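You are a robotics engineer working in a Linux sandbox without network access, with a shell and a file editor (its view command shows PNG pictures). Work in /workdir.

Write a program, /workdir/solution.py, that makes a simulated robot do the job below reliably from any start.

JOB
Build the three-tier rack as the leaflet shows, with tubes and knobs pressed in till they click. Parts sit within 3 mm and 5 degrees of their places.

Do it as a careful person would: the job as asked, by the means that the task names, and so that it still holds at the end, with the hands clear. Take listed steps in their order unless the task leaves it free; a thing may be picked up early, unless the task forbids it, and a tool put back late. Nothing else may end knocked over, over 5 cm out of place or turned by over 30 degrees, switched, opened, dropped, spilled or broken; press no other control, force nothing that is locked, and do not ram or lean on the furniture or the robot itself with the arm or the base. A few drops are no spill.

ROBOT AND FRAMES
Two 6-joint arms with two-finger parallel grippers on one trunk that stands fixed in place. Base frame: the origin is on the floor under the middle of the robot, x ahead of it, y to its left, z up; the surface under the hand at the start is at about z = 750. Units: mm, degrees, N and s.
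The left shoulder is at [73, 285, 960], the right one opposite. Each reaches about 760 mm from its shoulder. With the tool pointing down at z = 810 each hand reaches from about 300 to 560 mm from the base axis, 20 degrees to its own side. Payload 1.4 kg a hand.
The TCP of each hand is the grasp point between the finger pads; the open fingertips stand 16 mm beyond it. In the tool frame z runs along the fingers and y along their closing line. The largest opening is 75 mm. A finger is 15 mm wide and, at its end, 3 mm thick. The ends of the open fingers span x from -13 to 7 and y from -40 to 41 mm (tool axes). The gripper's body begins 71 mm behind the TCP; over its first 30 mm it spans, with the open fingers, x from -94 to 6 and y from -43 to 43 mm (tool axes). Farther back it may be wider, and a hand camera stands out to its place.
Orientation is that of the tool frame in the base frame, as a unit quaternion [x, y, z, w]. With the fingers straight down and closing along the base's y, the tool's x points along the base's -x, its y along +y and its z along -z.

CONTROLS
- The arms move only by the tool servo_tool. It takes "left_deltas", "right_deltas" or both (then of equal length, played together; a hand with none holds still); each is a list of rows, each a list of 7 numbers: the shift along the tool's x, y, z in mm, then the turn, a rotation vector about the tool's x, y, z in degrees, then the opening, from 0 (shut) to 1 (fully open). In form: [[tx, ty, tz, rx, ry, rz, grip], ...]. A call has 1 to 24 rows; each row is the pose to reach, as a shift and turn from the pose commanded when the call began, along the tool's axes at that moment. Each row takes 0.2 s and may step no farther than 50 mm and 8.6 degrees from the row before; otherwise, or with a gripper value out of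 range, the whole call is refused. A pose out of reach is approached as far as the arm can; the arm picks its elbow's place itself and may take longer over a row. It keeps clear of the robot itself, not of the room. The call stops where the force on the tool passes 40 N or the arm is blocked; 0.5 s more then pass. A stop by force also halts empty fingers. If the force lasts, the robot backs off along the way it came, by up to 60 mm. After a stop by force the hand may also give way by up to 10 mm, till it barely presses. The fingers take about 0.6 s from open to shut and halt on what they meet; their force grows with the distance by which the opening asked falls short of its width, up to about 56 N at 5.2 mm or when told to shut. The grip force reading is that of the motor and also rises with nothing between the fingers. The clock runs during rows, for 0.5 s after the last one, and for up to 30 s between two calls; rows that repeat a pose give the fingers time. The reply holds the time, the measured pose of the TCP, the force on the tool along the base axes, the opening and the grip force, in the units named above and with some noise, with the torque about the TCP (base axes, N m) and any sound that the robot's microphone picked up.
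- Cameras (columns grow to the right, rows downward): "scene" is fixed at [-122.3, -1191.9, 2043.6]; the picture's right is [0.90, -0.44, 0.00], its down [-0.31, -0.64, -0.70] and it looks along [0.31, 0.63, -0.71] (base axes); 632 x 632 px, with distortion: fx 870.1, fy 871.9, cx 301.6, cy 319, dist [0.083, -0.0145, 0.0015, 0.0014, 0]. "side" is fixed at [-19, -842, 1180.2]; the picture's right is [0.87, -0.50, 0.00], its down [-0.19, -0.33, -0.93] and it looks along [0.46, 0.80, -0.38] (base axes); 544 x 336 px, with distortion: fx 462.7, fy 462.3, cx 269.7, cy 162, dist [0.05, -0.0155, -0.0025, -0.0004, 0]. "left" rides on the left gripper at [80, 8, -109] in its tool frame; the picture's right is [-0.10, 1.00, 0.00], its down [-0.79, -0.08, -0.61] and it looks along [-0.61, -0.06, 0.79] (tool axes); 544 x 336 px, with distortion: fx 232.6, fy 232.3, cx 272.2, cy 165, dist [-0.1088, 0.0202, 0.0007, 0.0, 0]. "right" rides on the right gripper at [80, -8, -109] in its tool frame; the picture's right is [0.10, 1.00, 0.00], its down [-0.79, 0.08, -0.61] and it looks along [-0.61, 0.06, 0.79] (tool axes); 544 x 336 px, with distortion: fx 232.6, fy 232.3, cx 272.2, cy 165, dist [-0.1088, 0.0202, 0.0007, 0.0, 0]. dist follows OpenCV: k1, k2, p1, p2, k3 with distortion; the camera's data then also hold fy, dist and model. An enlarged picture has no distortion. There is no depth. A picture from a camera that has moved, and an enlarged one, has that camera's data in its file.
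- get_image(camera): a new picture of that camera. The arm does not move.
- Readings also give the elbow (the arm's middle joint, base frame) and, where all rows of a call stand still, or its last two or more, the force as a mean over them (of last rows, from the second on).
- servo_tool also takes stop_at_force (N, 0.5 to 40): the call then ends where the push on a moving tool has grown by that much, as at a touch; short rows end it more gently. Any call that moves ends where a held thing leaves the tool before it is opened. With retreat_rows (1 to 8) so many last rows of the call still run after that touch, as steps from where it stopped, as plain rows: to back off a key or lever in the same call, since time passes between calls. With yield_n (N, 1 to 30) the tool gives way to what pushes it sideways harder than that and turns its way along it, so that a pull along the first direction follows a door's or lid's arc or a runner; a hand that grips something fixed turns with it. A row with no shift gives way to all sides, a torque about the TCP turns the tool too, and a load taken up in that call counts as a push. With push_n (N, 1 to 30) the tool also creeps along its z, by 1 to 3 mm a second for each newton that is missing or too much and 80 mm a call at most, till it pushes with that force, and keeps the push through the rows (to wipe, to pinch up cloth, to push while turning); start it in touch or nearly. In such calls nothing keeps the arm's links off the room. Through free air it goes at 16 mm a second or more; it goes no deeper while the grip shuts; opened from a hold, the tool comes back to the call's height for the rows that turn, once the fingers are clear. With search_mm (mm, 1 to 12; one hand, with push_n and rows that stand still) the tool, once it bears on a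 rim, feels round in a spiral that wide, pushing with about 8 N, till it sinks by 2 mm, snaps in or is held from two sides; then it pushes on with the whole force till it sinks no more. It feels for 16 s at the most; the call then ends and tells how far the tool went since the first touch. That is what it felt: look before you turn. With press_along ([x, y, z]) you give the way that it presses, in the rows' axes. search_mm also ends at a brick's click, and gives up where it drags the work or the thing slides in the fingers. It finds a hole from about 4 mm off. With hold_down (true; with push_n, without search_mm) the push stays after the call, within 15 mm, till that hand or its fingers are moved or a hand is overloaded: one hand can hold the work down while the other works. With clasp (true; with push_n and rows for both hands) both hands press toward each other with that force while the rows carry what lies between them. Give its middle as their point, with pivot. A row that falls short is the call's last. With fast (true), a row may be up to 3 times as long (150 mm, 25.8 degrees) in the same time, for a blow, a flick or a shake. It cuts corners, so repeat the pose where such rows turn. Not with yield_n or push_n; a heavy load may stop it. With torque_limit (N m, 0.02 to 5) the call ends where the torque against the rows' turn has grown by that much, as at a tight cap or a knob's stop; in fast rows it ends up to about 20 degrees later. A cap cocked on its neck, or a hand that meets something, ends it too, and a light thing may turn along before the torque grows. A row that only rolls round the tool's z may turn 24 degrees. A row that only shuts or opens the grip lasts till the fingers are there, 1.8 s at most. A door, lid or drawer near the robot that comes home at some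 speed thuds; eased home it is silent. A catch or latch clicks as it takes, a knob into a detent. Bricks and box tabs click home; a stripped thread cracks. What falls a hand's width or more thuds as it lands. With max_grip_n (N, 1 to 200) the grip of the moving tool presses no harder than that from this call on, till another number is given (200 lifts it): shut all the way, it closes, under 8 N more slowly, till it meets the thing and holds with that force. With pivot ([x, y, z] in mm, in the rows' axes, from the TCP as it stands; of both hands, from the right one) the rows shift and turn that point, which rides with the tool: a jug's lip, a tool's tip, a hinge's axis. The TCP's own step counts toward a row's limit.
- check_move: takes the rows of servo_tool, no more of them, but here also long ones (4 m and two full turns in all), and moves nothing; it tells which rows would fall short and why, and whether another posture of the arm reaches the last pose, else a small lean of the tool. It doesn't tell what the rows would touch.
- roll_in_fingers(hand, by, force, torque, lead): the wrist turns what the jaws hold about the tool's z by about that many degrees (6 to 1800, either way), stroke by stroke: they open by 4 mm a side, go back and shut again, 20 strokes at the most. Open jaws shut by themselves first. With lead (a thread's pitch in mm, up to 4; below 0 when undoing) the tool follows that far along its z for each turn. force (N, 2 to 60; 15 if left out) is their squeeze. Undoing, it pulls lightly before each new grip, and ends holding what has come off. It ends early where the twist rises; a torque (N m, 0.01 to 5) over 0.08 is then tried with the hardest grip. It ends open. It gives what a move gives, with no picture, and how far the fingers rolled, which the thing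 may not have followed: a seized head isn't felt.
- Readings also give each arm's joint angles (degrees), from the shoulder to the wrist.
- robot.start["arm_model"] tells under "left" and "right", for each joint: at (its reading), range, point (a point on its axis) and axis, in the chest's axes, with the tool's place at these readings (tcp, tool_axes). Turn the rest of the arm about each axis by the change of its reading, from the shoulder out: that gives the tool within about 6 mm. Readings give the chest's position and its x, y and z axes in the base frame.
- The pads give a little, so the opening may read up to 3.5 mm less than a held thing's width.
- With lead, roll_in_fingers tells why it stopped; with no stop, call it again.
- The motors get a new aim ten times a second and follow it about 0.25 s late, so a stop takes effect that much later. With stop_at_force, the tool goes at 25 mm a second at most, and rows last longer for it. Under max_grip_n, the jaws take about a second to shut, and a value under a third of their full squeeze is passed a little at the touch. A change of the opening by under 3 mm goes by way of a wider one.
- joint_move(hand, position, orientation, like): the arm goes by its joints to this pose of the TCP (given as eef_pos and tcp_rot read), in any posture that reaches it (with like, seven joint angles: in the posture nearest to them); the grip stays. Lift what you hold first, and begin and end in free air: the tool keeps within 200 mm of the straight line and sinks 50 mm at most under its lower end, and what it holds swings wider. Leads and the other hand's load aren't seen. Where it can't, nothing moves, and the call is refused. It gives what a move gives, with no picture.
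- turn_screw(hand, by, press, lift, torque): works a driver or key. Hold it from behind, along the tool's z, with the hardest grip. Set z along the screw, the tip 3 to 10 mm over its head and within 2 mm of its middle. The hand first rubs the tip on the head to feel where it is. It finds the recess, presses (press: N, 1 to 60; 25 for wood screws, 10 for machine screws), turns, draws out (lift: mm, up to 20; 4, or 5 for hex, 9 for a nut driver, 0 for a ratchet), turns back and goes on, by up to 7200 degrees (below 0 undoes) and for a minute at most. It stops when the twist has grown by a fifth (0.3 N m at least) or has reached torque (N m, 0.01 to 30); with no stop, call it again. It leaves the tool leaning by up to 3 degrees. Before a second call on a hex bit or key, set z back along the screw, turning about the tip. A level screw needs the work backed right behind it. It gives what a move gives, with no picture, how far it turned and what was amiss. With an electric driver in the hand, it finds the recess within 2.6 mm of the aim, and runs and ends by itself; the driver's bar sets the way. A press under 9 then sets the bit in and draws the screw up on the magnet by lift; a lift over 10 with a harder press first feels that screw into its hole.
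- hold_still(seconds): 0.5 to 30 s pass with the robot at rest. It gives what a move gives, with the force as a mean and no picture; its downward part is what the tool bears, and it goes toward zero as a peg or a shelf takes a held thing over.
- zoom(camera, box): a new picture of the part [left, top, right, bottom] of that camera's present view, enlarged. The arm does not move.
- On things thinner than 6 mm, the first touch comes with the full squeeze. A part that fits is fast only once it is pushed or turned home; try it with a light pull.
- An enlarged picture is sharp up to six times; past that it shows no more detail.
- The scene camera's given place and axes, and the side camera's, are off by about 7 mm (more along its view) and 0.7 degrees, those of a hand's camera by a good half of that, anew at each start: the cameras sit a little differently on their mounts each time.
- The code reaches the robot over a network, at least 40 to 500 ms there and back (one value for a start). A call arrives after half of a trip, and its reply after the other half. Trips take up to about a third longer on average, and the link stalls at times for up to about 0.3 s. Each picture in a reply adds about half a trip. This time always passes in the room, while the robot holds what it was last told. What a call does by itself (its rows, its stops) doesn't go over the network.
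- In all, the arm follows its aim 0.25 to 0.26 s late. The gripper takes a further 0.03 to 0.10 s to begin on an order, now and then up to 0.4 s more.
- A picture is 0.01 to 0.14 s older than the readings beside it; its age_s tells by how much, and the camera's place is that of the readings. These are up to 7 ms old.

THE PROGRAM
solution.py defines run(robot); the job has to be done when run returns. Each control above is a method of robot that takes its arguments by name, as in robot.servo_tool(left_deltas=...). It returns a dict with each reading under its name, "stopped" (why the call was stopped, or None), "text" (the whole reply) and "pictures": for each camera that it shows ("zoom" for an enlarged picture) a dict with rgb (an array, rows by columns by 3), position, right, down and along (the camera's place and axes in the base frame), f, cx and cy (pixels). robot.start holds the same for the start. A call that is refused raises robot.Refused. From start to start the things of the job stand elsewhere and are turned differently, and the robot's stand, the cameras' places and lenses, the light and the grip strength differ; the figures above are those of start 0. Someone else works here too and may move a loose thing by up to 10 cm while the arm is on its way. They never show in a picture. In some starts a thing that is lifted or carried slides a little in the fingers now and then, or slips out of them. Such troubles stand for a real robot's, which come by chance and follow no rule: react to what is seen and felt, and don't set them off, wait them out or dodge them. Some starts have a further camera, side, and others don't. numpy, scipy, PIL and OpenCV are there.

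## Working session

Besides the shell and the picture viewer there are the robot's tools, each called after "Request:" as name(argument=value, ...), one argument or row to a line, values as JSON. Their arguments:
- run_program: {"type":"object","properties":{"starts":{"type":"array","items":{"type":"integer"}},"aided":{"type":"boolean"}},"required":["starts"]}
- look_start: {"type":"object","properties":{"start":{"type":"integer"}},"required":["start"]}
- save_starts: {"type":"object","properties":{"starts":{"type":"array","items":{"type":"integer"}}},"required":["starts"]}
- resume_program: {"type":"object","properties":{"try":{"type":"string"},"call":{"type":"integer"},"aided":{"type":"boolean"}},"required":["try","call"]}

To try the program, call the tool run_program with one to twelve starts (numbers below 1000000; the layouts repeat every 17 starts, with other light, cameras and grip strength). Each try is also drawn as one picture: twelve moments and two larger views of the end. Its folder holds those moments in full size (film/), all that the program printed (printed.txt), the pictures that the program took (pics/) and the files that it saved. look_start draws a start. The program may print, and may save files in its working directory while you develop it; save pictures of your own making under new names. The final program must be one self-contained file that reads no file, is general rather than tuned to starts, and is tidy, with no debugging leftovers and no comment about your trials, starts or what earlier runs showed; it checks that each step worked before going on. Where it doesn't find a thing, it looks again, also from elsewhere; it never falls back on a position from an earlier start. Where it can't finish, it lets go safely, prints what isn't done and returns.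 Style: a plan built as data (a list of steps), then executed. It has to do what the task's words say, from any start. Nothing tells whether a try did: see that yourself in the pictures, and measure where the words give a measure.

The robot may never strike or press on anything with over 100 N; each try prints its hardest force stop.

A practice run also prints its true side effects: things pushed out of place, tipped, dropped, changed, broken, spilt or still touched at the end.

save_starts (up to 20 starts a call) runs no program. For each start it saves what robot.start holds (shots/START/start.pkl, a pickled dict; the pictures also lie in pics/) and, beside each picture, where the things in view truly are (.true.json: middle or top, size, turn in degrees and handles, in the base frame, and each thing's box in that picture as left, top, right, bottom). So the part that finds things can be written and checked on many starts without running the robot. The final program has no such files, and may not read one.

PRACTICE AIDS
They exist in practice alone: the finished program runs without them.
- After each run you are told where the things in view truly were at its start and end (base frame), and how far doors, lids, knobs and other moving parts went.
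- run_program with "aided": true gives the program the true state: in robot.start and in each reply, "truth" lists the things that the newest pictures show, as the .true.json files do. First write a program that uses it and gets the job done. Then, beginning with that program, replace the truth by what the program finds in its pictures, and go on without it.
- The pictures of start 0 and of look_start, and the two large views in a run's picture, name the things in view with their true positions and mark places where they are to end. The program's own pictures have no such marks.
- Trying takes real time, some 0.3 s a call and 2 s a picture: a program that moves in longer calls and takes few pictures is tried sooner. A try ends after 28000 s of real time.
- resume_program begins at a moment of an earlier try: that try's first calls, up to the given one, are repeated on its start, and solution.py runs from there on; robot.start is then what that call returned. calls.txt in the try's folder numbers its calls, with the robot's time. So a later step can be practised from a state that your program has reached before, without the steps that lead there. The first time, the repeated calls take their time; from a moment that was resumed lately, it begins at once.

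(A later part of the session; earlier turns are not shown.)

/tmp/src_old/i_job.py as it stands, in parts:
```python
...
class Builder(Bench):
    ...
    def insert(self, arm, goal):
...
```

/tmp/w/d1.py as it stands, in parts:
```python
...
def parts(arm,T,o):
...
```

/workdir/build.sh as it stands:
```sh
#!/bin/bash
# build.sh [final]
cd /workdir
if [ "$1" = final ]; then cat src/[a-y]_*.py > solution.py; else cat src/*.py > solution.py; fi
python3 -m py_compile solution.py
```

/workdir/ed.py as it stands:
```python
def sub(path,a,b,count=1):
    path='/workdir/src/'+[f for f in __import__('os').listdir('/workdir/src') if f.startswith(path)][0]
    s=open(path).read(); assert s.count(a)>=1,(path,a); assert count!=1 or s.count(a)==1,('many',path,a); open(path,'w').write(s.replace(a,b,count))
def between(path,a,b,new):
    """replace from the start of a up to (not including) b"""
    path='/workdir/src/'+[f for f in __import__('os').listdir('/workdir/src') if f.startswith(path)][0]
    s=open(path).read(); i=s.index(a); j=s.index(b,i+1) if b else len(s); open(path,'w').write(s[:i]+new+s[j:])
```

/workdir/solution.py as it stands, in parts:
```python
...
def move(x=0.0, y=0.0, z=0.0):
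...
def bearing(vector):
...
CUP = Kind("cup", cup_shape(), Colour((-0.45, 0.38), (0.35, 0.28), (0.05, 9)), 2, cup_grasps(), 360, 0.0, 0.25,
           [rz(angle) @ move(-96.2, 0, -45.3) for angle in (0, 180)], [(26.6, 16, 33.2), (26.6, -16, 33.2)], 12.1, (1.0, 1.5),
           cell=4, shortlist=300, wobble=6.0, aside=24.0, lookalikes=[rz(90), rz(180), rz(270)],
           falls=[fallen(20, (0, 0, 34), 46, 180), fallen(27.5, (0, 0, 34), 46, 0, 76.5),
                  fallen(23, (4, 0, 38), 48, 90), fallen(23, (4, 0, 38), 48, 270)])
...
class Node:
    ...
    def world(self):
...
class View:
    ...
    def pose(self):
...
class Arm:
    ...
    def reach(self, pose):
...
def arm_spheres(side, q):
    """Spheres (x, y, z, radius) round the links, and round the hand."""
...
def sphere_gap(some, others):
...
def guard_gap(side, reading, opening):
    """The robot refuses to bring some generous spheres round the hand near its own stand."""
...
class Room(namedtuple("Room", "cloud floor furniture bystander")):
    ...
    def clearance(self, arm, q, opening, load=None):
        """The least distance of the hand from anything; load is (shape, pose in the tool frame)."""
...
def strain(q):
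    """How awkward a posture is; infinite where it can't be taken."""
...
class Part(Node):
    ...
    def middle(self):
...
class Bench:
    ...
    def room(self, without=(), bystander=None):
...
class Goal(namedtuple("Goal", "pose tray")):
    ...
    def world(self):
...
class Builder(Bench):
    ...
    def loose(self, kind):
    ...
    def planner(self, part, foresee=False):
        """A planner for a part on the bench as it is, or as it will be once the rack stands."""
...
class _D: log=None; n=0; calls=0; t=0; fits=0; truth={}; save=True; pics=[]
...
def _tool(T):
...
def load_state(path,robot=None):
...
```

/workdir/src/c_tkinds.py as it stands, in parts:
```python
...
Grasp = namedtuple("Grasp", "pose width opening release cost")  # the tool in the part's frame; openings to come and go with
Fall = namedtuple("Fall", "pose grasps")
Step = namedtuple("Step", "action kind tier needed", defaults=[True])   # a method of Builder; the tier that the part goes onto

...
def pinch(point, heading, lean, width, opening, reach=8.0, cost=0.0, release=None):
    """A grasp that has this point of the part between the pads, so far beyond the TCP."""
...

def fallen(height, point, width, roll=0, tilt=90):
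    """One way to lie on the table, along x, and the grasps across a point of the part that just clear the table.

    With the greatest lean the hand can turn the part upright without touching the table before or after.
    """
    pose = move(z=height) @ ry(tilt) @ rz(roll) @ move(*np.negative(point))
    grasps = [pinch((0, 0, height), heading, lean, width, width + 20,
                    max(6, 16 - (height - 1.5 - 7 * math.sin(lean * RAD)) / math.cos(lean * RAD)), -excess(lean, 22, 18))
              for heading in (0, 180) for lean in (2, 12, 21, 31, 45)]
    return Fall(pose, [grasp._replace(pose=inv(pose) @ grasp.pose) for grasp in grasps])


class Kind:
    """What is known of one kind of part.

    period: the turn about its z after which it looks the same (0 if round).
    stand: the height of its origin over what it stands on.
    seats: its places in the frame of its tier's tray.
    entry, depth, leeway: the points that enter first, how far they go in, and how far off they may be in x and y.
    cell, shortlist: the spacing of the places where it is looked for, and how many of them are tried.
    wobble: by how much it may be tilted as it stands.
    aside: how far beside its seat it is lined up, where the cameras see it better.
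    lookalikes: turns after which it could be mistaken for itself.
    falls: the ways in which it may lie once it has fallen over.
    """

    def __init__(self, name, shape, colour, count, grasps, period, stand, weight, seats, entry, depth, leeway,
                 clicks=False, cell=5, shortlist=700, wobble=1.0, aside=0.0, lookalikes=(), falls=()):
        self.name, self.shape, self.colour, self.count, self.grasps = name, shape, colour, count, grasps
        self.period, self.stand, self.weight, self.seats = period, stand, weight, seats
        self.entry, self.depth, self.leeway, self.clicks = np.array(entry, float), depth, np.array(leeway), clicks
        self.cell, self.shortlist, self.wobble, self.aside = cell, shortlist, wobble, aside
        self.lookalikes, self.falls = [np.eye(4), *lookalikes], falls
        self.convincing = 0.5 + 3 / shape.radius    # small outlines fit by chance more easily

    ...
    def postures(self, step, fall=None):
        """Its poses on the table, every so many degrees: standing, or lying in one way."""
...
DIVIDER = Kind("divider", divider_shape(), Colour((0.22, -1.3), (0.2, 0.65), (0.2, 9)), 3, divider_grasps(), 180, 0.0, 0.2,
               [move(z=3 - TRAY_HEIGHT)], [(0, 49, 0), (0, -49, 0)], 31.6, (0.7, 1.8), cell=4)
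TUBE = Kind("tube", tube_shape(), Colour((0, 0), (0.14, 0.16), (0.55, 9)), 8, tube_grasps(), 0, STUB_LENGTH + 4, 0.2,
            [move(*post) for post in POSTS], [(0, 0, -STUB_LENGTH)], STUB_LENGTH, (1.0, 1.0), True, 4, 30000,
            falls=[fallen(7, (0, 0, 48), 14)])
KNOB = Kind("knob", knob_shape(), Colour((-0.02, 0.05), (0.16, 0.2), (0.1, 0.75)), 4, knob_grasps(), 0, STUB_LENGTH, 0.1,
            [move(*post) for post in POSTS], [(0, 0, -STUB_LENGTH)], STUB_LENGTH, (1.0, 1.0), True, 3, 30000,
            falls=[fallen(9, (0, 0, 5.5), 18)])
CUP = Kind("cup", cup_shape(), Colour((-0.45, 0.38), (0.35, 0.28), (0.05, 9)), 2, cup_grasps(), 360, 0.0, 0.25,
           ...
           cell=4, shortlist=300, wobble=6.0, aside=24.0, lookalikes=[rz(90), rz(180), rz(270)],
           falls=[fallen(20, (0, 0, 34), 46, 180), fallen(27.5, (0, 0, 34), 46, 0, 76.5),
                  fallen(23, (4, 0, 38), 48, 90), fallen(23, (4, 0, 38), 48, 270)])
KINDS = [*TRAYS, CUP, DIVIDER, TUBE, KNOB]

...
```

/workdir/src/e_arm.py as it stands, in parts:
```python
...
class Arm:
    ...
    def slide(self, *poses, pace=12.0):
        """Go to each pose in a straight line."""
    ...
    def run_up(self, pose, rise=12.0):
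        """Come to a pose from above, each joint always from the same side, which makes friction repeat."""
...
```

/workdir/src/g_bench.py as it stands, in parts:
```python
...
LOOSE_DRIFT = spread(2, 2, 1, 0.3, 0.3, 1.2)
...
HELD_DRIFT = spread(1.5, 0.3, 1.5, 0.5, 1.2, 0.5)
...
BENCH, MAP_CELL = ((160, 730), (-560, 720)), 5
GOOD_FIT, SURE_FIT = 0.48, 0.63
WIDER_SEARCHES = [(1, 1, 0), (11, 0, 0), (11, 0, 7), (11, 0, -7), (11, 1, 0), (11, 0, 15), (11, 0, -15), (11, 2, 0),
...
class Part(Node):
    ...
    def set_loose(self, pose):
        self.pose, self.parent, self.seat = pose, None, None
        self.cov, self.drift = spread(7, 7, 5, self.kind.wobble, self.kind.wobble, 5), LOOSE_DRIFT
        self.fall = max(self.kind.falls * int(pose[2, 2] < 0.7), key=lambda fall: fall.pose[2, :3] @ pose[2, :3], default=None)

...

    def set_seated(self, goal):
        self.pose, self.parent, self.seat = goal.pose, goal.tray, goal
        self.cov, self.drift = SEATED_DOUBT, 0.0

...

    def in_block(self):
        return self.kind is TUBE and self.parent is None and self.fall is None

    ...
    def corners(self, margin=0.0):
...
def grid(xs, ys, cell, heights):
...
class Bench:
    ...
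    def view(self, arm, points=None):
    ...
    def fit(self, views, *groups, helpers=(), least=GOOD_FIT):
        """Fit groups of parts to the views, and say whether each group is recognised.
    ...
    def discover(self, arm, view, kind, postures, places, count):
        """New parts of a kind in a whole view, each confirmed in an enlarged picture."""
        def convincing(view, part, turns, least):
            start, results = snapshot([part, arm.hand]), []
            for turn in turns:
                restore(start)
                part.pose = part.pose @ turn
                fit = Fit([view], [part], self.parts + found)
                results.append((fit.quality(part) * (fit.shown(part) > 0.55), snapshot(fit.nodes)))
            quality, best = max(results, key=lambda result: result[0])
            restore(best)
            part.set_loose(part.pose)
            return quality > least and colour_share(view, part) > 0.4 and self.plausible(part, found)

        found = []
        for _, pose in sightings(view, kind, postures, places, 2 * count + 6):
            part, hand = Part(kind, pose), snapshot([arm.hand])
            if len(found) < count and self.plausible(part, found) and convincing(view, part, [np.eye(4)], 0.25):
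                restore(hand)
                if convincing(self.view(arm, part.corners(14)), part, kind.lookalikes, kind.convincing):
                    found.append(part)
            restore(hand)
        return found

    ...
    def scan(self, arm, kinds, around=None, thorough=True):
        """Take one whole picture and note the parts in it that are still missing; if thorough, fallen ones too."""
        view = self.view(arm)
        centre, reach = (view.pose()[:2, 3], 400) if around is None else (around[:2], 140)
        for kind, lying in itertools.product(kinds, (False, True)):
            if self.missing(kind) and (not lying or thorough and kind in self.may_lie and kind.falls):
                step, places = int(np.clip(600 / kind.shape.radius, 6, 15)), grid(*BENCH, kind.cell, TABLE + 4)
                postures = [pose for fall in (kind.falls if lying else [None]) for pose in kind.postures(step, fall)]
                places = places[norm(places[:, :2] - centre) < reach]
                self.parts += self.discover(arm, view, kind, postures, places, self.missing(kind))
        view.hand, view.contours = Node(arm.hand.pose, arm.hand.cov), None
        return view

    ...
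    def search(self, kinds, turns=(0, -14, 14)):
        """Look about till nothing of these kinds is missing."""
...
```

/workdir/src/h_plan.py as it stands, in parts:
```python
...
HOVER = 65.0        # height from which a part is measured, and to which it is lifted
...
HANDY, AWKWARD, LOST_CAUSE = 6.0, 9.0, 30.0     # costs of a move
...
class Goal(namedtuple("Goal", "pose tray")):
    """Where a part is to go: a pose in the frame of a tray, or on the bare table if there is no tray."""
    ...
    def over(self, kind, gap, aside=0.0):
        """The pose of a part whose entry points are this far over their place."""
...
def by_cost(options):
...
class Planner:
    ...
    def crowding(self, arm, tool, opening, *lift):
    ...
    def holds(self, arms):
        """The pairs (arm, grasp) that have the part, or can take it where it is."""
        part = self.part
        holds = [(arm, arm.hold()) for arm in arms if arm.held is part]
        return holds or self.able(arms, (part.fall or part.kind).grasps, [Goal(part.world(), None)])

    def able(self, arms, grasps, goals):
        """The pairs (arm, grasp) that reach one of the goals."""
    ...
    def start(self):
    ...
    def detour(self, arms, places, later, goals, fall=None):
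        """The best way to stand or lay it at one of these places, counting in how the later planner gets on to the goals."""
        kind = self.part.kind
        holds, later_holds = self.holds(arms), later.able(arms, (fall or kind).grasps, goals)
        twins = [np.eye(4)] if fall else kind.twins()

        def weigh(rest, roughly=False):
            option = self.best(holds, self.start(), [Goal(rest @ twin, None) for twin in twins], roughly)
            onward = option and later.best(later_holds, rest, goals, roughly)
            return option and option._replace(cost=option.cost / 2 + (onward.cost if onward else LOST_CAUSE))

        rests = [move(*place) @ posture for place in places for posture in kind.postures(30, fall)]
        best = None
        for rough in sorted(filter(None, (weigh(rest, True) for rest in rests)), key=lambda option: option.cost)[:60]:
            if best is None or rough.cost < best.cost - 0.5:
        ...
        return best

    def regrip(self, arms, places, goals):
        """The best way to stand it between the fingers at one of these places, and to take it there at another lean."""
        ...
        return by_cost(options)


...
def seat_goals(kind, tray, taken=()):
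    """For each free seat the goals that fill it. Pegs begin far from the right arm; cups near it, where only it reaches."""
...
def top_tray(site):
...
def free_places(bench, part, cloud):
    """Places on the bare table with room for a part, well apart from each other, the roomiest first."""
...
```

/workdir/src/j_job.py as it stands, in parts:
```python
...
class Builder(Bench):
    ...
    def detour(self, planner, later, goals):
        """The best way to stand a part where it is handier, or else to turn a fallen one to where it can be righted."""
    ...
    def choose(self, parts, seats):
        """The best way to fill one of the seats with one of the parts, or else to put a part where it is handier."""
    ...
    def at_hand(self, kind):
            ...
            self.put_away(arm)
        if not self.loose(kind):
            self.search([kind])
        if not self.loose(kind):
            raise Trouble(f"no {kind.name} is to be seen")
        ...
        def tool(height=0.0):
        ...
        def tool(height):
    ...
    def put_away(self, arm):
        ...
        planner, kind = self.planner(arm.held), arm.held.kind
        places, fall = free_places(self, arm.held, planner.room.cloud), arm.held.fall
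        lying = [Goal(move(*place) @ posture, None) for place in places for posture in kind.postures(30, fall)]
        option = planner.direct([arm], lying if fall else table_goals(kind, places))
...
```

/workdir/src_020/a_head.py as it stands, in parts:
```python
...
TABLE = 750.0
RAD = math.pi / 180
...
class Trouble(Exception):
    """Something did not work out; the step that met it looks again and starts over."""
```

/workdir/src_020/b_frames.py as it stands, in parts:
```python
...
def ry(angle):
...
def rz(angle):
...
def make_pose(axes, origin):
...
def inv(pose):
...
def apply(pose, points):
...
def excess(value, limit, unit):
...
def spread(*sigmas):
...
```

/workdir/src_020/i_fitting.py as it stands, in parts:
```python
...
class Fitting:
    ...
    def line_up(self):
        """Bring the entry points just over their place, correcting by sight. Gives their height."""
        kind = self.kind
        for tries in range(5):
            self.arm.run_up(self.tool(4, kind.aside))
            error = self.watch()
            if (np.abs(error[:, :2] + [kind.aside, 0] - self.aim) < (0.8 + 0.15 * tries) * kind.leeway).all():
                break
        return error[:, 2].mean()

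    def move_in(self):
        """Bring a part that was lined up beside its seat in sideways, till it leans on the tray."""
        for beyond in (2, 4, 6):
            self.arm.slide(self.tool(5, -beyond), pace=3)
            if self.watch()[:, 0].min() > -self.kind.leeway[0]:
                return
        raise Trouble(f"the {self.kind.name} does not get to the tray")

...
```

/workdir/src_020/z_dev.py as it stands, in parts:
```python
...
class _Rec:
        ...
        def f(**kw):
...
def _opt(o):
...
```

View /tmp/w/a.png

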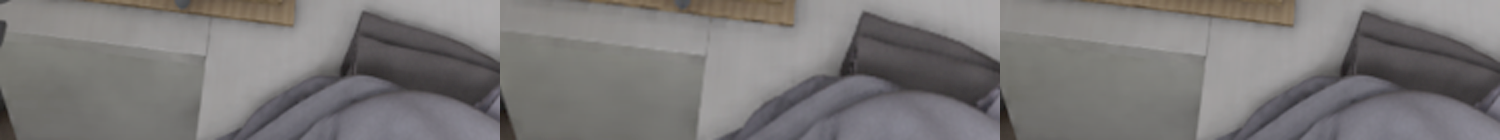

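```bash
cd /workdir; python3 - <<'E'
import re,cv2,numpy as np
L=[]
for l in open('runs/021_start23/log.txt'):
    m=re.search(r'fit(\d+) .* knob ([\d.]+)\[.*?\] \[\s*([-\d.]+)\s+([-\d.]+)\s+([-\d.]+)\]',l)
    if m and abs(float(m[3])-604)<15 and abs(float(m[4])+92)<15:L.append((int(m[1]),float(m[2]),m[3],m[4],m[5]))
print(len(L),L[:10])
ims=[cv2.imread(f'runs/021_start23/f{n:03d}.jpg') for n,*_ in L[:6]]
cv2.imwrite('/tmp/w/a.png',np.vstack([np.hstack(ims[:3]),np.hstack(ims[3:])]))
E
```

```text
190 [(151, 0.49, '598.2', '-90.9', '761.1'), (160, 0.59, '597.2', '-106.8', '763.8'), (407, 0.31, '594.3', '-103.7', '764.8'), (409, 0.27, '616.', '-99.5', '768.5'), (827, 0.41, '597.1', '-93.', '760.1'), (856, 0.55, '605.6', '-86.1', '748.9'), (860, 0.54, '602.2', '-89.7', '753.5'), (938, 0.52, '602.7', '-87.6', '758.7'), (944, 0.29, '599.6', '-85.', '766.4'), (950, 0.45, '599.2', '-84.2', '762.7')]
```

View /tmp/w/a.png

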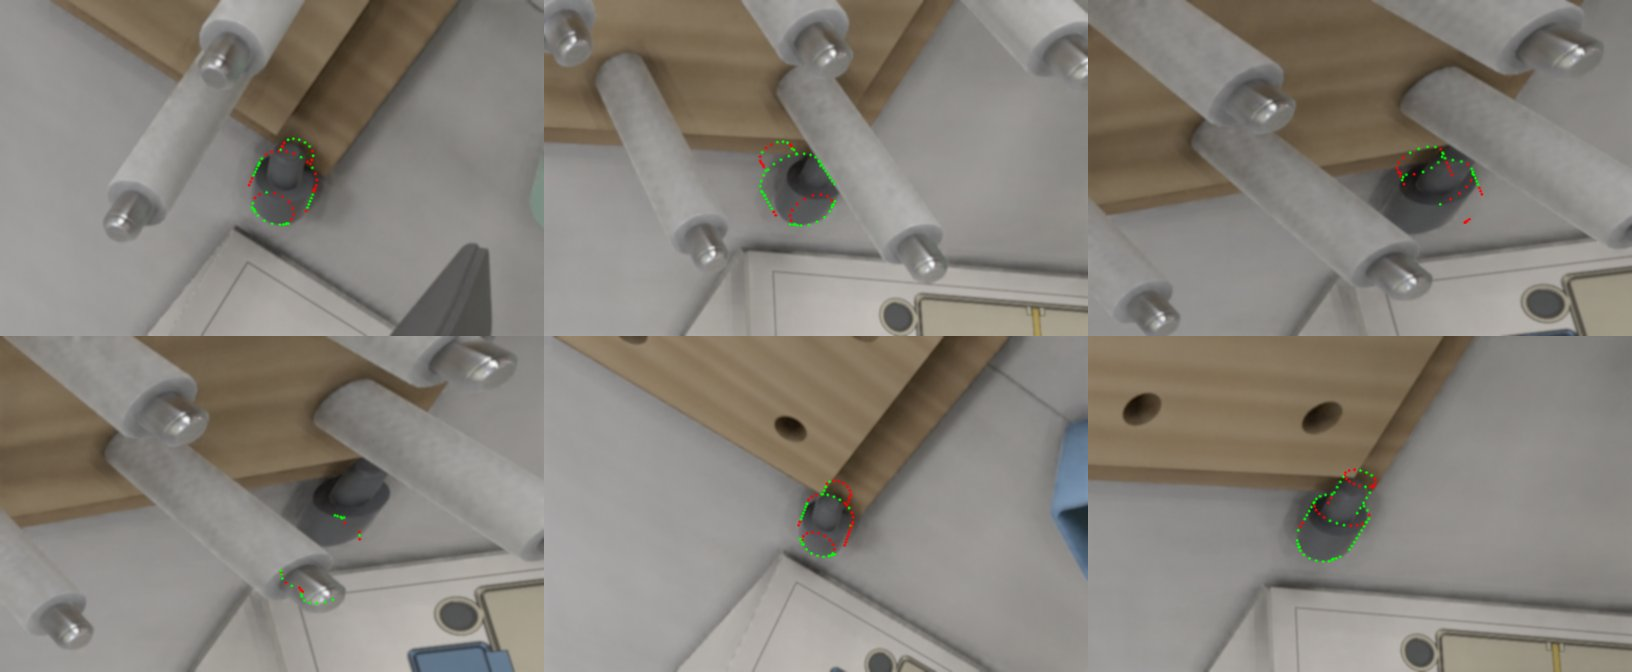

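```bash
cd /workdir; for d in runs/01[678]_* runs/021_*; do echo -n "$(basename $d): "; grep -a "PICK\|picked False" $d/log.txt | grep -a -A1 -B1 "picked False" | grep -a "PICK" | awk '{s=$0; sub(/.*PICK /,"",s); sub(/\].*/,"]",s); gsub(/  */," ",s); gsub(/ at /,"",s); printf "%s ", s}'; grep -a "missing {'" $d/log.txt | cut -d' ' -f3- | tr '\n' ' '; echo; done | cut -c1-330; grep "part knob" runs/016_start6/log.txt runs/018_start23/log.txt runs/016_start7/log.txt runs/021_start24/log.txt runs/018_start24/log.txt| cut -c1-110
```

```text
016_start2: 
016_start3: 
016_start4: 
016_start6: 
016_start7: 
016_start8: missing {'knob': 1} 
017_start17: 
017_start20: 
017_start22: 
017_start26: cup[276.7 -6.9 768.1] cup[345.7 -16.5 772.9] divider[ 355.1 -366.1 779.5] divider[ 359.8 -366.4 777.1] 
017_start27: cream tray[ 395.5 294. 776.9] cream tray[ 466.5 293.4 775.2] knob[ 255. -155. 763.5] knob[608.4 -36.5 762.9] 
017_start29: 
018_start18: cup[ 592.2 61.3 777. ] cup[ 589.3 50.5 776.7] 
018_start19: cup[ 288.8 276.6 773.3] cup[ 348. 220.9 772.6] tube[ 515.6 -118.1 810.3] tube[ 535.6 -128.3 808. ] 
018_start21: cup[ 461.8 88.8 774.9] 
018_start23: tube[ 500.6 -288.8 807.3] tube[ 498.3 -286.8 811. ] missing {'knob': 1} 
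018_start24: divider[ 346.1 -354.7 779.9] divider[ 348.1 -281.2 779.4] tube[ 552.6 -262.3 800. ] tube[ 562.9 -268.4 806.5] divider[ 347.3 -353.5 785.8] divider[ 348.3 -354.3 780.1] 
018_start25: cup[ 236. 166.6 775.8] cup[ 233.8 174.8 779.7] cup[ 231.6 183.7 783. ] cup[ 228.5 186.7 784.6] cup[ 223.1 181.1 781.8] cup[ 214.5 179.6 784.7] 
018_start28: cup[ 237.5 59.2 768.7] cup[243.8 -28.4 773.7] cup[ 384.2 422.4 771.1] cup[ 391.7 421.8 773.4] cup[ 405.2 422.1 774.7] cup[ 411.6 422.6 775. ] 
018_start31: cup[ 278.5 177.5 772.8] cup[ 278.6 181.7 777.6] cup[ 281.6 183.1 778.8] 
018_start32: green tray[ 464.5 60.1 773. ] green tray[ 534.1 120.4 772.4] 
018_start33: divider[ 341.4 -319.9 780. ] divider[ 334.7 -324.9 783.7] 
021_start18: pink tray[ 569.1 469.5 772.5] pink tray[ 634.3 479.7 775.1] 
021_start19: knob[ 562.2 42. 762.2] 
021_start21: divider[ 343. -295.8 778.4] divider[ 343.6 -369.4 781.2] 
021_start23: missing {'knob': 1} 
021_start24: divider[ 347.1 -424.9 781.5] divider[ 348.3 -280.8 779.5] divider[ 341.3 -427.1 793.6] knob[ 349.4 405.7 765.7] knob[ 607.3 -282.5 765. ] 
021_start25: 
runs/016_start6/log.txt:[108 169s] part knob [ 416.2 -158.6  773.2] yaw -0.1 tilt 0.6 bottom 757.7
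runs/016_start6/log.txt:[108 169s] part knob [432.6 -85.1 771. ] yaw 0.0 tilt 0.9 bottom 755.4
runs/016_start6/log.txt:[108 169s] part knob [ 472.8 -325.1  767.9] yaw -0.0 tilt 0.1 bottom 752.4
runs/016_start6/log.txt:[108 169s] part knob [ 206.4   69.8  769.6] yaw -0.3 tilt 2.4 bottom 753.9
runs/018_start23/log.txt:[184 200s] part knob [ 415.9 -158.5  773.6] yaw -0.1 tilt 0.8 bottom 758.1
runs/018_start23/log.txt:[184 200s] part knob [ 471.8 -325.2  767.9] yaw 0.2 tilt 0.3 bottom 752.4
runs/018_start23/log.txt:[184 200s] part knob [435.6 -82.9 770.5] yaw -0.0 tilt 0.2 bottom 755.0
runs/016_start7/log.txt:[101 126s] part knob [ 454.6 -170.   763.8] yaw -0.2 tilt 0.7 bottom 748.3
runs/016_start7/log.txt:[101 126s] part knob [359.8 -19.6 763.1] yaw 0.1 tilt 0.7 bottom 747.6
runs/016_start7/log.txt:[101 126s] part knob [ 599.7 -278.6  765.7] yaw 0.2 tilt 1.7 bottom 750.1
runs/016_start7/log.txt:[101 126s] part knob [ 173.3 -117.5  774.9] yaw 0.0 tilt 0.6 bottom 759.4
runs/021_start24/log.txt:[160 156s] part knob [ 455.4 -171.2  763.8] yaw -0.0 tilt 0.5 bottom 748.3
runs/021_start24/log.txt:[160 156s] part knob [359.9 -21.5 762.9] yaw 0.1 tilt 0.6 bottom 747.3
runs/021_start24/log.txt:[160 156s] part knob [ 607.3 -282.5  765. ] yaw -0.2 tilt 0.8 bottom 749.4
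runs/021_start24/log.txt:[160 156s] part knob [ 523.2 -149.2  757.5] yaw 92.7 tilt 90.7 bottom 748.4
runs/018_start24/log.txt:[184 165s] part knob [ 454.6 -171.7  763.9] yaw -0.0 tilt 0.4 bottom 748.4
runs/018_start24/log.txt:[184 165s] part knob [360.1 -21.2 762.3] yaw 0.1 tilt 0.5 bottom 746.7
runs/018_start24/log.txt:[184 165s] part knob [ 609.5 -280.6  763.7] yaw -0.0 tilt 1.0 bottom 748.1
runs/018_start24/log.txt:[184 165s] part knob [ 592.  -290.2  764.2] yaw 0.4 tilt 2.1 bottom 748.5
```

```bash
cd /workdir; grep -a "STEP\|PICK knob\|TROUBLE\|picked False" runs/021_start24/log.txt | grep -av "STEP \([5-9]\|1[0-7]\) " | cut -c1-190 | sed 's/  */ /g'
```

```text
[160 156s] ======== STEP 0 clear_site cup 2
[180 189s] ======== STEP 1 clear_site knob 2
[180 189s] PICK knob at [359.9 -21.5 762.9] left cost 2.7 pick [358.5 -19.2 781.4] hd -60 lean 20 place [ 347.3 404. 785. ] hd 20 lean 21 TABLE
[198 235s] ======== STEP 2 found_rack green tray 0
[222 268s] ======== STEP 3 lay_ready cup 2
[242 298s] ======== STEP 4 lay_ready knob 2
[242 298s] PICK knob at [ 523.2 -149.2 757.5] right cost 12.3 pick [ 523.4 -152.6 766.2] hd 92 lean 3 place [ 454.7 -105.2 767.7] hd 30 lean 2 TABLE
[266 334s] PICK knob at [ 460.4 -102.5 757.3] right cost 4.8 pick [ 450.2 -108.5 766. ] hd 31 lean 45 place [ 570.6 -187.4 778.3] hd 120 lean 45 TABLE
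[274 348s] TROUBLE Trouble('the knob is not between the fingers') lay_ready|carry_out|pick
[274 348s] PICK knob at [ 449.2 -109.4 760.4] right cost 6.1 pick [ 438.9 -115. 769.2] hd 29 lean 45 place [ 570.6 -187.4 778.3] hd 120 lean 45 TABLE
[505 641s] picked False open 21.4 inhand 
[508 644s] picked False open 21.4 inhand 
[737 922s] TROUBLE Trouble('the divider is not between the fingers') fill_seat|carry_out|pick
[779 969s] ======== STEP 18 fill_seat knob 2
[779 969s] PICK knob at [ 576.6 -193.6 768.2] right cost 3.7 pick [ 572.2 -195.4 785.6] hd 20 lean 37 place [ 433.3 -3.1 1041.9] hd 50 lean 37 seat
[813 1010s] ======== STEP 19 fill_seat knob 2
[813 1010s] PICK knob at [ 349.4 405.7 765.7] left cost 3.0 pick [ 346.1 404.2 783.9] hd 20 lean 26 place [ 285.9 87.3 1043. ] hd -30 lean 26 seat
[820 1016s] picked False open 35.4 inhand 
[820 1016s] PICK knob at [ 607.3 -282.5 765. ] right cost 3.3 pick [ 602.9 -282.4 782.8] hd 0 lean 32 place [ 286.4 82.4 1042.7] hd 50 lean 31 seat
[855 1062s] ======== STEP 20 fill_seat knob 2
[855 1062s] PICK knob at [ 455.4 -171.2 763.8] right cost 3.4 pick [ 452. -172.3 782. ] hd 20 lean 26 place [ 396.2 -68.9 1042. ] hd 30 lean 26 seat
[884 1098s] ======== STEP 21 fill_seat knob 2
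[884 1098s] PICK knob at [ 430.8 416.1 758.4] left cost 8.5 pick [ 419.8 412.3 767.3] hd 19 lean 44 place [ 311.7 444.4 778.3] hd -40 lean 45 TABLE
[903 1135s] PICK knob at [ 305.4 450.4 772.7] left cost 2.3 pick [ 302.8 448.3 790.9] hd 40 lean 26 place [ 247.3 19.9 1042.9] hd -50 lean 26 seat
[940 1185s] ======== STEP 22 fill_seat cup 2
[980 1232s] ======== STEP 23 fill_seat cup 2
```

```bash
cd /workdir; grep -a "part cup\|site\|PICK cup" runs/021_start25/log.txt | cut -c1-190 | sed 's/  */ /g'; ls runs/021_start25/state* | tr '\n' ' ' | sed 's/runs.021_start25.state_//g'; cat > /tmp/w/st.py <<'E'
import sys,os,glob;sys.path.insert(0,'/workdir');os.chdir('/tmp/w')
import solution as S
from solution import *
S._D.save=False;S.L=lambda *a:None
def load(run,which=-1):
    fs=sorted(glob.glob(f'/workdir/runs/{run}/state_*.pkl'));f=fs[which] if which<=0 else [x for x in fs if int(x[-8:-4])>=which][0]
    class R:Refused=KeyError
    n,calls,b=load_state(f,R);return b
def why(pl,arm,T,o):
    q=arm.reach(T)
    if strain(q)==math.inf:return None
    l,h=arm_spheres(arm.side,q)
    return f'str {strain(q):.1f} guard {guard_gap(arm.side,q-arm.bias,o):.0f} own {sphere_gap(np.vstack([l[-2:],h]),l[:3])+10:.0f} all {pl.room.clearance(arm,q,o):.0f}'
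E
cat > /tmp/w/c.py <<'E'
from st import *
b=load('021_start25',1)
for p in b.loose(CUP):
    if p.middle()[0]>260:continue
    pl=b.planner(p);print(p.middle(),bearing(p.pose[:3,0]),p.pose[:3,2]*100)
    for arm in b.arms:
        for g in CUP.grasps:
            a=why(pl,arm,p.world()@g.pose,g.opening)
            if a and int(a.split()[-1])>-14:print(arm.name,g.width,S._tool(p.world()@g.pose),a,'| up',why(pl,arm,move(z=65)@p.world()@g.pose,g.opening))
E
cd /tmp/w; python3 c.py | sed 's/  */ /g'
```

```text
[83 95s] part cup [ 288.9 97.7 769.1] yaw 83.2 tilt 0.9 bottom 744.8
[83 95s] part cup [ 235.8 167. 776.4] yaw -77.8 tilt 15.4 bottom 749.1
[83 95s] site [ 330. 0. 796.] 150.0
[83 95s] ======== STEP 0 clear_site cup 2
[83 95s] PICK cup at [ 288.9 97.7 769.1] left cost 6.8 pick [ 281.4 75.9 789.3] hd -7 lean 12 place [ 336.3 556.3 793.8] hd -30 lean 12 TABLE
[103 133s] ======== STEP 1 clear_site knob 2
[753 934s] PICK cup at [ 353.6 574.2 772.3] left cost 6.3 pick [ 342.1 553.9 790.9] hd 60 lean 32 place [ 229.7 59.4 1019.6] hd -29 lean 31 seat
[865 1072s] PICK cup at [ 331. 589.5 773.6] left cost 10.7 pick [ 341.2 569.1 791.3] hd 29 lean 44 place [ 237.1 59.9 1020.3] hd -120 lean 44 seat
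[960 1179s] PICK cup at [535.9 -50.4 776. ] right cost 5.9 pick [513.1 -52.7 795. ] hd 89 lean 30 place [ 233.3 56.2 1020.7] hd 60 lean 31 seat
0083.pkl 0103.pkl 0124.pkl 0143.pkl 0177.pkl 0214.pkl 0251.pkl 0284.pkl 0318.pkl 0356.pkl 0387.pkl 0416.pkl 0453.pkl 0482.pkl 0516.pkl 0547.pkl 0555.pkl 0577.pkl 0601.pkl 0631.pkl 0672.pkl 0708.pkl 0718.pkl 0753.pkl 0788.pkl 0807.pkl 0830.pkl 0853.pkl 0865.pkl 0914.pkl 0949.pkl 0960.pkl 0994.pkl 0998.pkl 1001.pkl 1004.pkl 1007.pkl 1010.pkl 1013.pkl [ 235.8 167. 776.4] -77.79346290069257 [ 5.5 -25.9 96.4]
left 2.5 [ 225.4 181.8 801.7] hd 14 lean 17 str 0.4 guard 44 own 108 all 21 | up str 0.4 guard 53 own 96 all 21
left 2.5 [ 226.3 182. 801.8] hd 12 lean 15 str 0.5 guard 41 own 102 all -1 | up str 0.5 guard 53 own 99 all -1
left 46 [ 236.3 164.6 796.4] hd -78 lean 23 str 0.2 guard -6 own 86 all -6 | up str 0.2 guard 1 own 74 all 1
left 46 [ 236. 165.9 796.9] hd -78 lean 13 str 0.2 guard -6 own 88 all -6 | up str 0.2 guard 3 own 72 all 3
left 46 [ 235.7 167.2 797.1] hd -78 lean 3 str 0.2 guard -7 own 77 all -7 | up str 0.2 guard 4 own 76 all 4
left 46 [ 235.5 168.4 797.1] hd -78 lean 6 str 0.2 guard -7 own 72 all -7 | up str 0.2 guard 5 own 65 all 5
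left 46 [ 235.3 169.1 797. ] hd -78 lean 11 str 0.3 guard -8 own 72 all -8 | up str 0.3 guard 6 own 60 all 6
left 46 [ 235.2 169.8 796.8] hd -78 lean 16 str 0.6 guard -8 own 74 all -8 | up str 0.3 guard 6 own 57 all 6
left 46 [ 235. 170.5 796.5] hd -78 lean 22 str 1.4 guard -9 own 61 all -9 | up str 0.5 guard 6 own 56 all 6
left 46 [ 233.2 178.7 800.4] hd -78 lean 23 str 0.2 guard -8 own 80 all -8 | up str 0.2 guard 0 own 68 all 0
left 46 [ 233. 180. 800.9] hd -78 lean 13 str 0.2 guard -9 own 79 all -9 | up str 0.2 guard 3 own 68 all 3
left 46 [ 232.7 181.3 801.1] hd -78 lean 3 str 0.2 guard -9 own 70 all -9 | up str 0.2 guard 4 own 71 all 4
left 46 [ 232.4 182.6 801. ] hd -78 lean 6 str 0.3 guard -10 own 66 all -10 | up str 0.3 guard 6 own 61 all 6
left 46 [ 232.3 183.2 800.9] hd -78 lean 11 str 0.4 guard -11 own 67 all -11 | up str 0.3 guard 6 own 57 all 6
left 46 [ 232.1 183.9 800.8] hd -78 lean 16 str 0.9 guard -11 own 69 all -11 | up str 0.4 guard 7 own 54 all 7
left 46 [ 231.9 184.7 800.5] hd -78 lean 22 str 1.8 guard -12 own 57 all -12 | up str 0.5 guard 7 own 53 all 7
right 2.5 [ 225.4 181.8 801.7] hd 14 lean 17 str 0.6 guard 43 own 219 all 21 | up str 1.7 guard 53 own 205 all 21
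right 2.5 [ 226.3 182. 801.8] hd 12 lean 15 str 0.7 guard 41 own 210 all -1 | up str 0.7 guard 52 own 218 all -1
right 46 [ 235.8 166.7 797. ] hd 102 lean 7 str 2.4 guard -7 own 194 all -7 | up None
right 46 [ 236.1 165.3 796.7] hd 102 lean 17 str 1.5 guard -6 own 208 all -6 | up str 1.5 guard 7 own 201 all 7
right 46 [ 236.4 164.1 796.2] hd 102 lean 27 str 1.0 guard -5 own 191 all -5 | up str 1.0 guard 7 own 198 all 7
right 46 [ 236.6 163. 795.5] hd 102 lean 36 str 0.7 guard -4 own 176 all -4 | up str 0.7 guard 7 own 183 all 7
right 46 [ 236.7 162.5 795.1] hd 102 lean 41 str 0.6 guard -3 own 168 all -3 | up str 0.6 guard 7 own 174 all 7
right 46 [ 236.9 162. 794.6] hd 102 lean 46 str 0.6 guard -3 own 160 all -3 | up str 0.6 guard 7 own 166 all 7
right 46 [ 237. 161.5 794. ] hd 102 lean 52 str 0.8 guard -2 own 152 all -2 | up str 0.8 guard 6 own 157 all 6
right 46 [ 237.1 160.9 793.2] hd 102 lean 59 str 0.9 guard -1 own 144 all -1 | up str 0.9 guard 6 own 147 all 6
right 46 [ 233.1 179.5 800.7] hd 102 lean 17 str 1.9 guard -9 own 215 all -9 | up str 1.9 guard 8 own 198 all 8
right 46 [ 233.3 178.2 800.2] hd 102 lean 27 str 1.2 guard -8 own 196 all -8 | up str 1.2 guard 8 own 204 all 8
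right 46 [ 233.6 177.2 799.5] hd 102 lean 36 str 0.8 guard -7 own 181 all -7 | up str 0.8 guard 7 own 188 all 7
right 46 [ 233.7 176.6 799.1] hd 102 lean 41 str 0.7 guard -6 own 173 all -6 | up str 0.7 guard 7 own 179 all 7
right 46 [ 233.8 176.1 798.6] hd 102 lean 46 str 0.7 guard -6 own 165 all -6 | up str 0.7 guard 7 own 171 all 7
right 46 [ 233.9 175.6 798. ] hd 102 lean 52 str 0.7 guard -5 own 157 all -5 | up str 0.7 guard 6 own 162 all 6
right 46 [ 234. 175.1 797.1] hd 102 lean 59 str 0.9 guard -4 own 148 all -4 | up str 0.9 guard 5 own 151 all 5
right 46 [ 234.1 174.7 796.4] hd 102 lean 65 str 1.0 guard -3 own 142 all -12 | up str 1.0 guard 5 own 144 all 5
```

```bash
cd /workdir; python3 - <<'E'
from ed import *
# ---- fallen parts: any attitude
sub('c_t','''Fall = namedtuple("Fall", "pose grasps")
''','''Fall = namedtuple("Fall", "pose spans")     # a way to lie; (turn from its axis, point, width) for each way to span it then
''')
between('c_t','def fallen(','class Kind:','''def laid(shape, pose):
    """The same attitude with the axis along x, the middle over the origin and the lowest point on the ground."""
    axes = rz(-bearing(pose[:3, 2])) @ make_pose(pose[:3, :3], 0)
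    x, y, _ = apply(axes, shape.middle)
    return move(-x, -y, -apply(axes, shape.corners)[:, 2].min()) @ axes


def lying_grasps(fall):
    """Grasps that just clear the ground. With the greatest lean the hand can turn the part upright and stay clear of it."""
    grasps = []
    for (turn, point, width), side, lean in itertools.product(fall.spans, (0, 180), (2, 12, 21, 31, 38, 45)):
        if turn == 0 or abs(fall.pose[2, 2]) < 0.25:
            point = apply(fall.pose, point)
            reach = max(6, 16 - (point[2] - 1.5 - 7 * math.sin(lean * RAD)) / math.cos(lean * RAD))
            grasps.append(pinch(point, turn + side, lean, width, width + 20, reach, turn / 45 - excess(lean, 22, 18)))
    return [grasp._replace(pose=inv(fall.pose) @ grasp.pose) for grasp in grasps]


''')
sub('c_t','''    falls: the ways in which it may lie once it has fallen over.
''','''    falls: (tilt, roll, spans) for the ways in which it may lie once it has fallen over.
    ground: the height over the table of what it stands on, and how sure that is.
''')
sub('c_t','''lookalikes=(), falls=()):''','''lookalikes=(), falls=(), ground=(4, 5)):''')
sub('c_t','''        self.lookalikes, self.falls = [np.eye(4), *lookalikes], falls
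''','''        self.lookalikes, self.ground = [np.eye(4), *lookalikes], ground
        self.falls = [Fall(laid(shape, ry(tilt) @ rz(roll)), spans) for tilt, roll, spans in falls]
''')
sub('c_t','''31.6, (0.7, 1.8), cell=4)''','''31.6, (0.7, 1.8), cell=4, ground=(8.5, 1))''')
sub('c_t','''falls=[fallen(7, (0, 0, 48), 14)])''','''falls=[(90, 0, [(0, (0, 0, 48), 14)])])''')
sub('c_t','''falls=[fallen(9, (0, 0, 5.5), 18)])''','''falls=[(90, 0, [(0, (0, 0, 5.5), 18), (90, (0, 0, 2), 32)])])''')
sub('c_t','''           falls=[fallen(20, (0, 0, 34), 46, 180), fallen(27.5, (0, 0, 34), 46, 0, 76.5),
                  fallen(23, (4, 0, 38), 48, 90), fallen(23, (4, 0, 38), 48, 270)])
''','''           falls=[(90, 180, [(0, (0, 0, 34), 46)]), (76.5, 0, [(0, (0, 0, 34), 46)]),
                  (90, 90, [(0, (4, 0, 38), 48)]), (90, 270, [(0, (4, 0, 38), 48)])])
''')
between('g_','''        self.pose, self.parent, self.seat = pose, None, None
''','''    def set_seated''','''        kind = self.kind
        self.pose, self.parent, self.seat = pose, None, None
        self.fall = max(kind.falls * int(pose[2, 2] < 0.7), key=lambda fall: fall.pose[2, :3] @ pose[2, :3], default=None)
        self.cov = spread(7, 7, 5, 14, 14, 10) if self.fall else spread(7, 7, kind.ground[1], kind.wobble, kind.wobble, 5)
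        self.drift, self.lay = LOOSE_DRIFT, pose

    def set_held(self, hand, pose):
        """In the fingers it can slide and turn about the grasp point."""
        lever = np.eye(6)
        lever[:3, 3:] = np.cross(np.eye(3), pose[:3, 3]).T * RAD
        self.lay, self.pose, self.parent, self.seat = self.world(), pose, hand, None
        self.drift = lever @ HELD_DRIFT @ lever.T
        self.cov = 3 * self.drift

''')
sub('g_','''    def in_block(self):''','''    def attitude(self):
        """The very way in which a fallen part lies, or lay before it was taken."""
        return self.fall._replace(pose=laid(self.shape, self.lay if self.parent else self.pose))

    def in_block(self):''')
sub('g_','''                if convincing(self.view(arm, part.corners(14)), part, kind.lookalikes, kind.convincing):''',
'''                turns = PROPPED_UP if part.fall and not kind.period else kind.lookalikes
                if convincing(self.view(arm, part.corners(14)), part, turns, kind.convincing):''')
sub('g_','''GOOD_FIT, SURE_FIT''','''PROPPED_UP = [ry(angle) for angle in (0, 30, -30)]  # a round part that has fallen may lean on an edge
GOOD_FIT, SURE_FIT''')
sub('g_','''grid(*BENCH, kind.cell, TABLE + 4)''','''grid(*BENCH, kind.cell, TABLE + kind.ground[0])''')
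sub('h_','''        return holds or self.able(arms, (part.fall or part.kind).grasps, [Goal(part.world(), None)])
''','''        grasps = lying_grasps(part.attitude()) if part.fall else part.kind.grasps
        return holds or self.able(arms, grasps, [Goal(part.world(), None)])
''')
between('h_','''        kind = self.part.kind
        holds, later_holds''','''    def regrip(''','''        kind, start = self.part.kind, self.start()
        holds = [(arm, grasp) for arm, grasp in self.holds(arms)
                 if start is None or self.crowding(arm, start @ grasp.pose, grasp.opening, 0, 0, HOVER) < math.inf]
        later_holds = later.able(arms, lying_grasps(fall) if fall else kind.grasps, goals)
        twins = [inv(fall.pose) @ self.part.attitude().pose] if fall else kind.twins()

        def weigh(rest, roughly=False):
            option = self.best(holds, start, [Goal(rest @ twin, None) for twin in twins], roughly)
            onward = option and later.best(later_holds, rest, goals, roughly)
            return option and option._replace(cost=option.cost / 2 + (onward.cost if onward else LOST_CAUSE))

        rests = [move(*place) @ posture for place in places for posture in kind.postures(30, fall)]
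        rough = [(option.cost, i) for i, rest in enumerate(rests) if (option := weigh(rest, True))]
        best = None
        for cost, i in sorted(rough)[:60]:
            if best is None or cost < best.cost - 0.5:
                best = by_cost([best, weigh(rests[i])])
        return best

''')
sub('j_','''        places, fall = free_places(self, arm.held, planner.room.cloud), arm.held.fall
''','''        places, fall = free_places(self, arm.held, planner.room.cloud), arm.held.fall and arm.held.attitude()
''')
sub('j_','''        if not self.loose(kind):
            raise Trouble(f"no {kind.name} is to be seen")''','''        if not self.loose(kind):
            self.phantoms = []
            raise Trouble(f"no {kind.name} is to be seen")''')
# ---- cups come in higher
sub('i_','''self.arm.run_up(self.tool(4, kind.aside))''','''self.arm.run_up(self.tool(10 if kind.aside else 4, kind.aside))''')
sub('i_','''        for beyond in (2, 4, 6):
            self.arm.slide(self.tool(5, -beyond), pace=3)
''','''        for gap, beyond in ((13, 2), (16, 4), (20, 6)):
            self.arm.slide(self.tool(gap, self.kind.aside / 2), self.tool(gap, -beyond), pace=3)
''')
E
./build.sh; python3 lint.py
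cat > /tmp/w/c.py <<'E'
from st import *
import time
print([np.round(apply(f.pose,f.spans[0][1]),1) for k in KINDS for f in k.falls])
b=load('021_start25',143)
p=[p for p in b.loose(CUP) if p.middle()[0]<260][0]
t=time.time();goals=seat_goals(CUP,top_tray(b.site))[1]
o=b.detour(b.planner(p),b.planner(p,True),goals);print(o and S._opt(o),time.time()-t)
b=load('021_start19',760)
k=b.loose(KNOB)[0];tray=b.trays[2];seats=seat_goals(KNOB,tray,[p for p in b.parts if p.parent is tray])
b.block=np.r_[b.block[:2],772];print(b.block)
for az in range(0,360,30):
    k.set_loose(move(626,23.5,750)@rz(az)@KNOB.falls[0].pose);t=time.time()
    try:o=S._opt(b.choose([k],seats))
    except Trouble as e:o=e;b.parts.append(k)
    print(az,o,f'{time.time()-t:.0f}s')
E
cd /tmp/w; python3 c.py | sed 's/  */ /g'
```

```text
undefined set()
unused {'found_rack', 'persistent_id', 'persistent_load', 'pics', 'glob', 'fill_seat', 'clear_site', 'lay_ready'}
no such attr set()
[array([10., -0., 20.]), array([ 8.8, 0. , 27.4]), array([ 14., 0., 23.]), array([ 14., 0., 23.]), array([ 11., 0., 7.]), array([ 3., 0., 9.])]
cup at [ 235.8 167. 776.4] left cost 32.0 pick [ 225.4 181.8 801.7] hd 14 lean 17 place [ 349.5 477.7 793.9] hd 30 lean 8 TABLE 0.5684518814086914
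[ 505.4 -154.8 772. ]
0 there is no way to take a knob to its place 0s
30 there is no way to take a knob to its place 0s
60 there is no way to take a knob to its place 0s
90 there is no way to take a knob to its place 0s
120 there is no way to take a knob to its place 0s
150 there is no way to take a knob to its place 0s
180 there is no way to take a knob to its place 0s
210 there is no way to take a knob to its place 0s
240 there is no way to take a knob to its place 0s
270 there is no way to take a knob to its place 0s
300 there is no way to take a knob to its place 0s
330 there is no way to take a knob to its place 0s
```

```bash
cd /workdir; grep -a "part tube\|part div\|part .*tray" runs/021_start19/log.txt | cut -c1-90| sed 's/  */ /g'; grep -a "bias" runs/021_start19/log.txt | tail -1 | cut -c1-260;  cat > /tmp/w/c.py <<'E'
from st import *
b=load('021_start19',760)
k=b.loose(KNOB)[0];print([s.corners.min(0) for s in b.furniture])
for az in (0,45,90):
  k.set_loose(move(626,23.5,750)@rz(az)@KNOB.falls[0].pose);pl=b.planner(k)
  for arm in b.arms:
    for g in lying_grasps(k.attitude()):
        a=why(pl,arm,k.world()@g.pose,g.opening)
        if a:print(az,arm.name,g.width,S._tool(k.world()@g.pose),a)
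E
cd /tmp/w; python3 c.py | sed 's/  */ /g'
```

```text
[90 112s] part green tray [ 485.7 179.2 773. ] yaw 164.7 tilt 0.1 bottom 749.9
[90 112s] part divider [ 315.5 -160.8 779.2] yaw 91.5 tilt 0.2 bottom 756.1
[90 112s] part divider [313.3 -90.8 778.5] yaw 91.5 tilt 0.5 bottom 755.1
[90 112s] part divider [ 318.2 -230.9 779.8] yaw 91.8 tilt 0.6 bottom 756.4
[90 112s] part tube [ 475. -184.7 807.9] yaw -0.1 tilt 0.5 bottom 757.8
[90 112s] part tube [ 478.1 -239.8 807.2] yaw -0.2 tilt 0.8 bottom 757.1
[90 112s] part tube [ 531.7 -182.1 804.6] yaw -0.2 tilt 0.8 bottom 754.6
[90 112s] part tube [ 533.7 -238. 805.2] yaw -0.3 tilt 0.8 bottom 755.2
[90 112s] part tube [ 529.6 -126.4 804.5] yaw -0.1 tilt 0.8 bottom 754.5
[90 112s] part tube [ 482. -126.7 808. ] yaw -0.0 tilt 0.8 bottom 758.0
[90 112s] part tube [479.9 -74.3 811.7] yaw -0.2 tilt 0.5 bottom 761.7
[90 112s] part tube [537.2 -72.5 807.3] yaw -0.2 tilt 0.5 bottom 757.3
[90 112s] part cream tray [ 394.8 411.3 777.4] yaw 89.0 tilt 0.6 bottom 757.4
[90 112s] part pink tray [ 623.7 442.3 777.7] yaw 3.3 tilt 3.7 bottom 752.2
[37 52s] bias [1.9, 0.2, 0.3, 0.3, 3.4, 3.0, -2.6, 0.8, 0.2, 0.1, -0.4] [-1.3, 0.4, 0.4, 4.6, -0.8, 2.3, 2.6, -0.8, -1.0, -0.2, -0.0] [  1.6   1.4   1.1   0.9   0.8  15.    2.    1.7   1.7   1.8   2.5   1.1] [ 485.7  179.2  796. ]
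[array([ 557.6, 549.2, 750. ]), array([625.6, -50.8, 750. ]), array([ 490.6, -755.8, 750. ])]
0 left 18 [ 620.2 23.5 767.8] hd 0 lean 45 str 0.4 guard 299 own 219 all -46
0 right 18 [ 620.2 23.5 767.8] hd 0 lean 45 str 1.2 guard 292 own 229 all -14
45 left 32 [ 620.4 28.3 768.4] hd -45 lean 38 str 0.2 guard 353 own 227 all -11
45 left 32 [ 619.4 29.3 767.8] hd -45 lean 45 str 0.2 guard 350 own 214 all -12
45 right 18 [ 621.9 19.4 767.8] hd 45 lean 45 str 0.1 guard 348 own 222 all -12
90 left 32 [ 618.6 23. 768.4] hd -0 lean 38 str 1.4 guard 301 own 230 all -41
90 left 32 [ 617.2 23. 767.8] hd -0 lean 45 str 0.4 guard 296 own 218 all -46
90 right 32 [ 617.2 23. 767.8] hd -0 lean 45 str 0.8 guard 289 own 228 all -14
```

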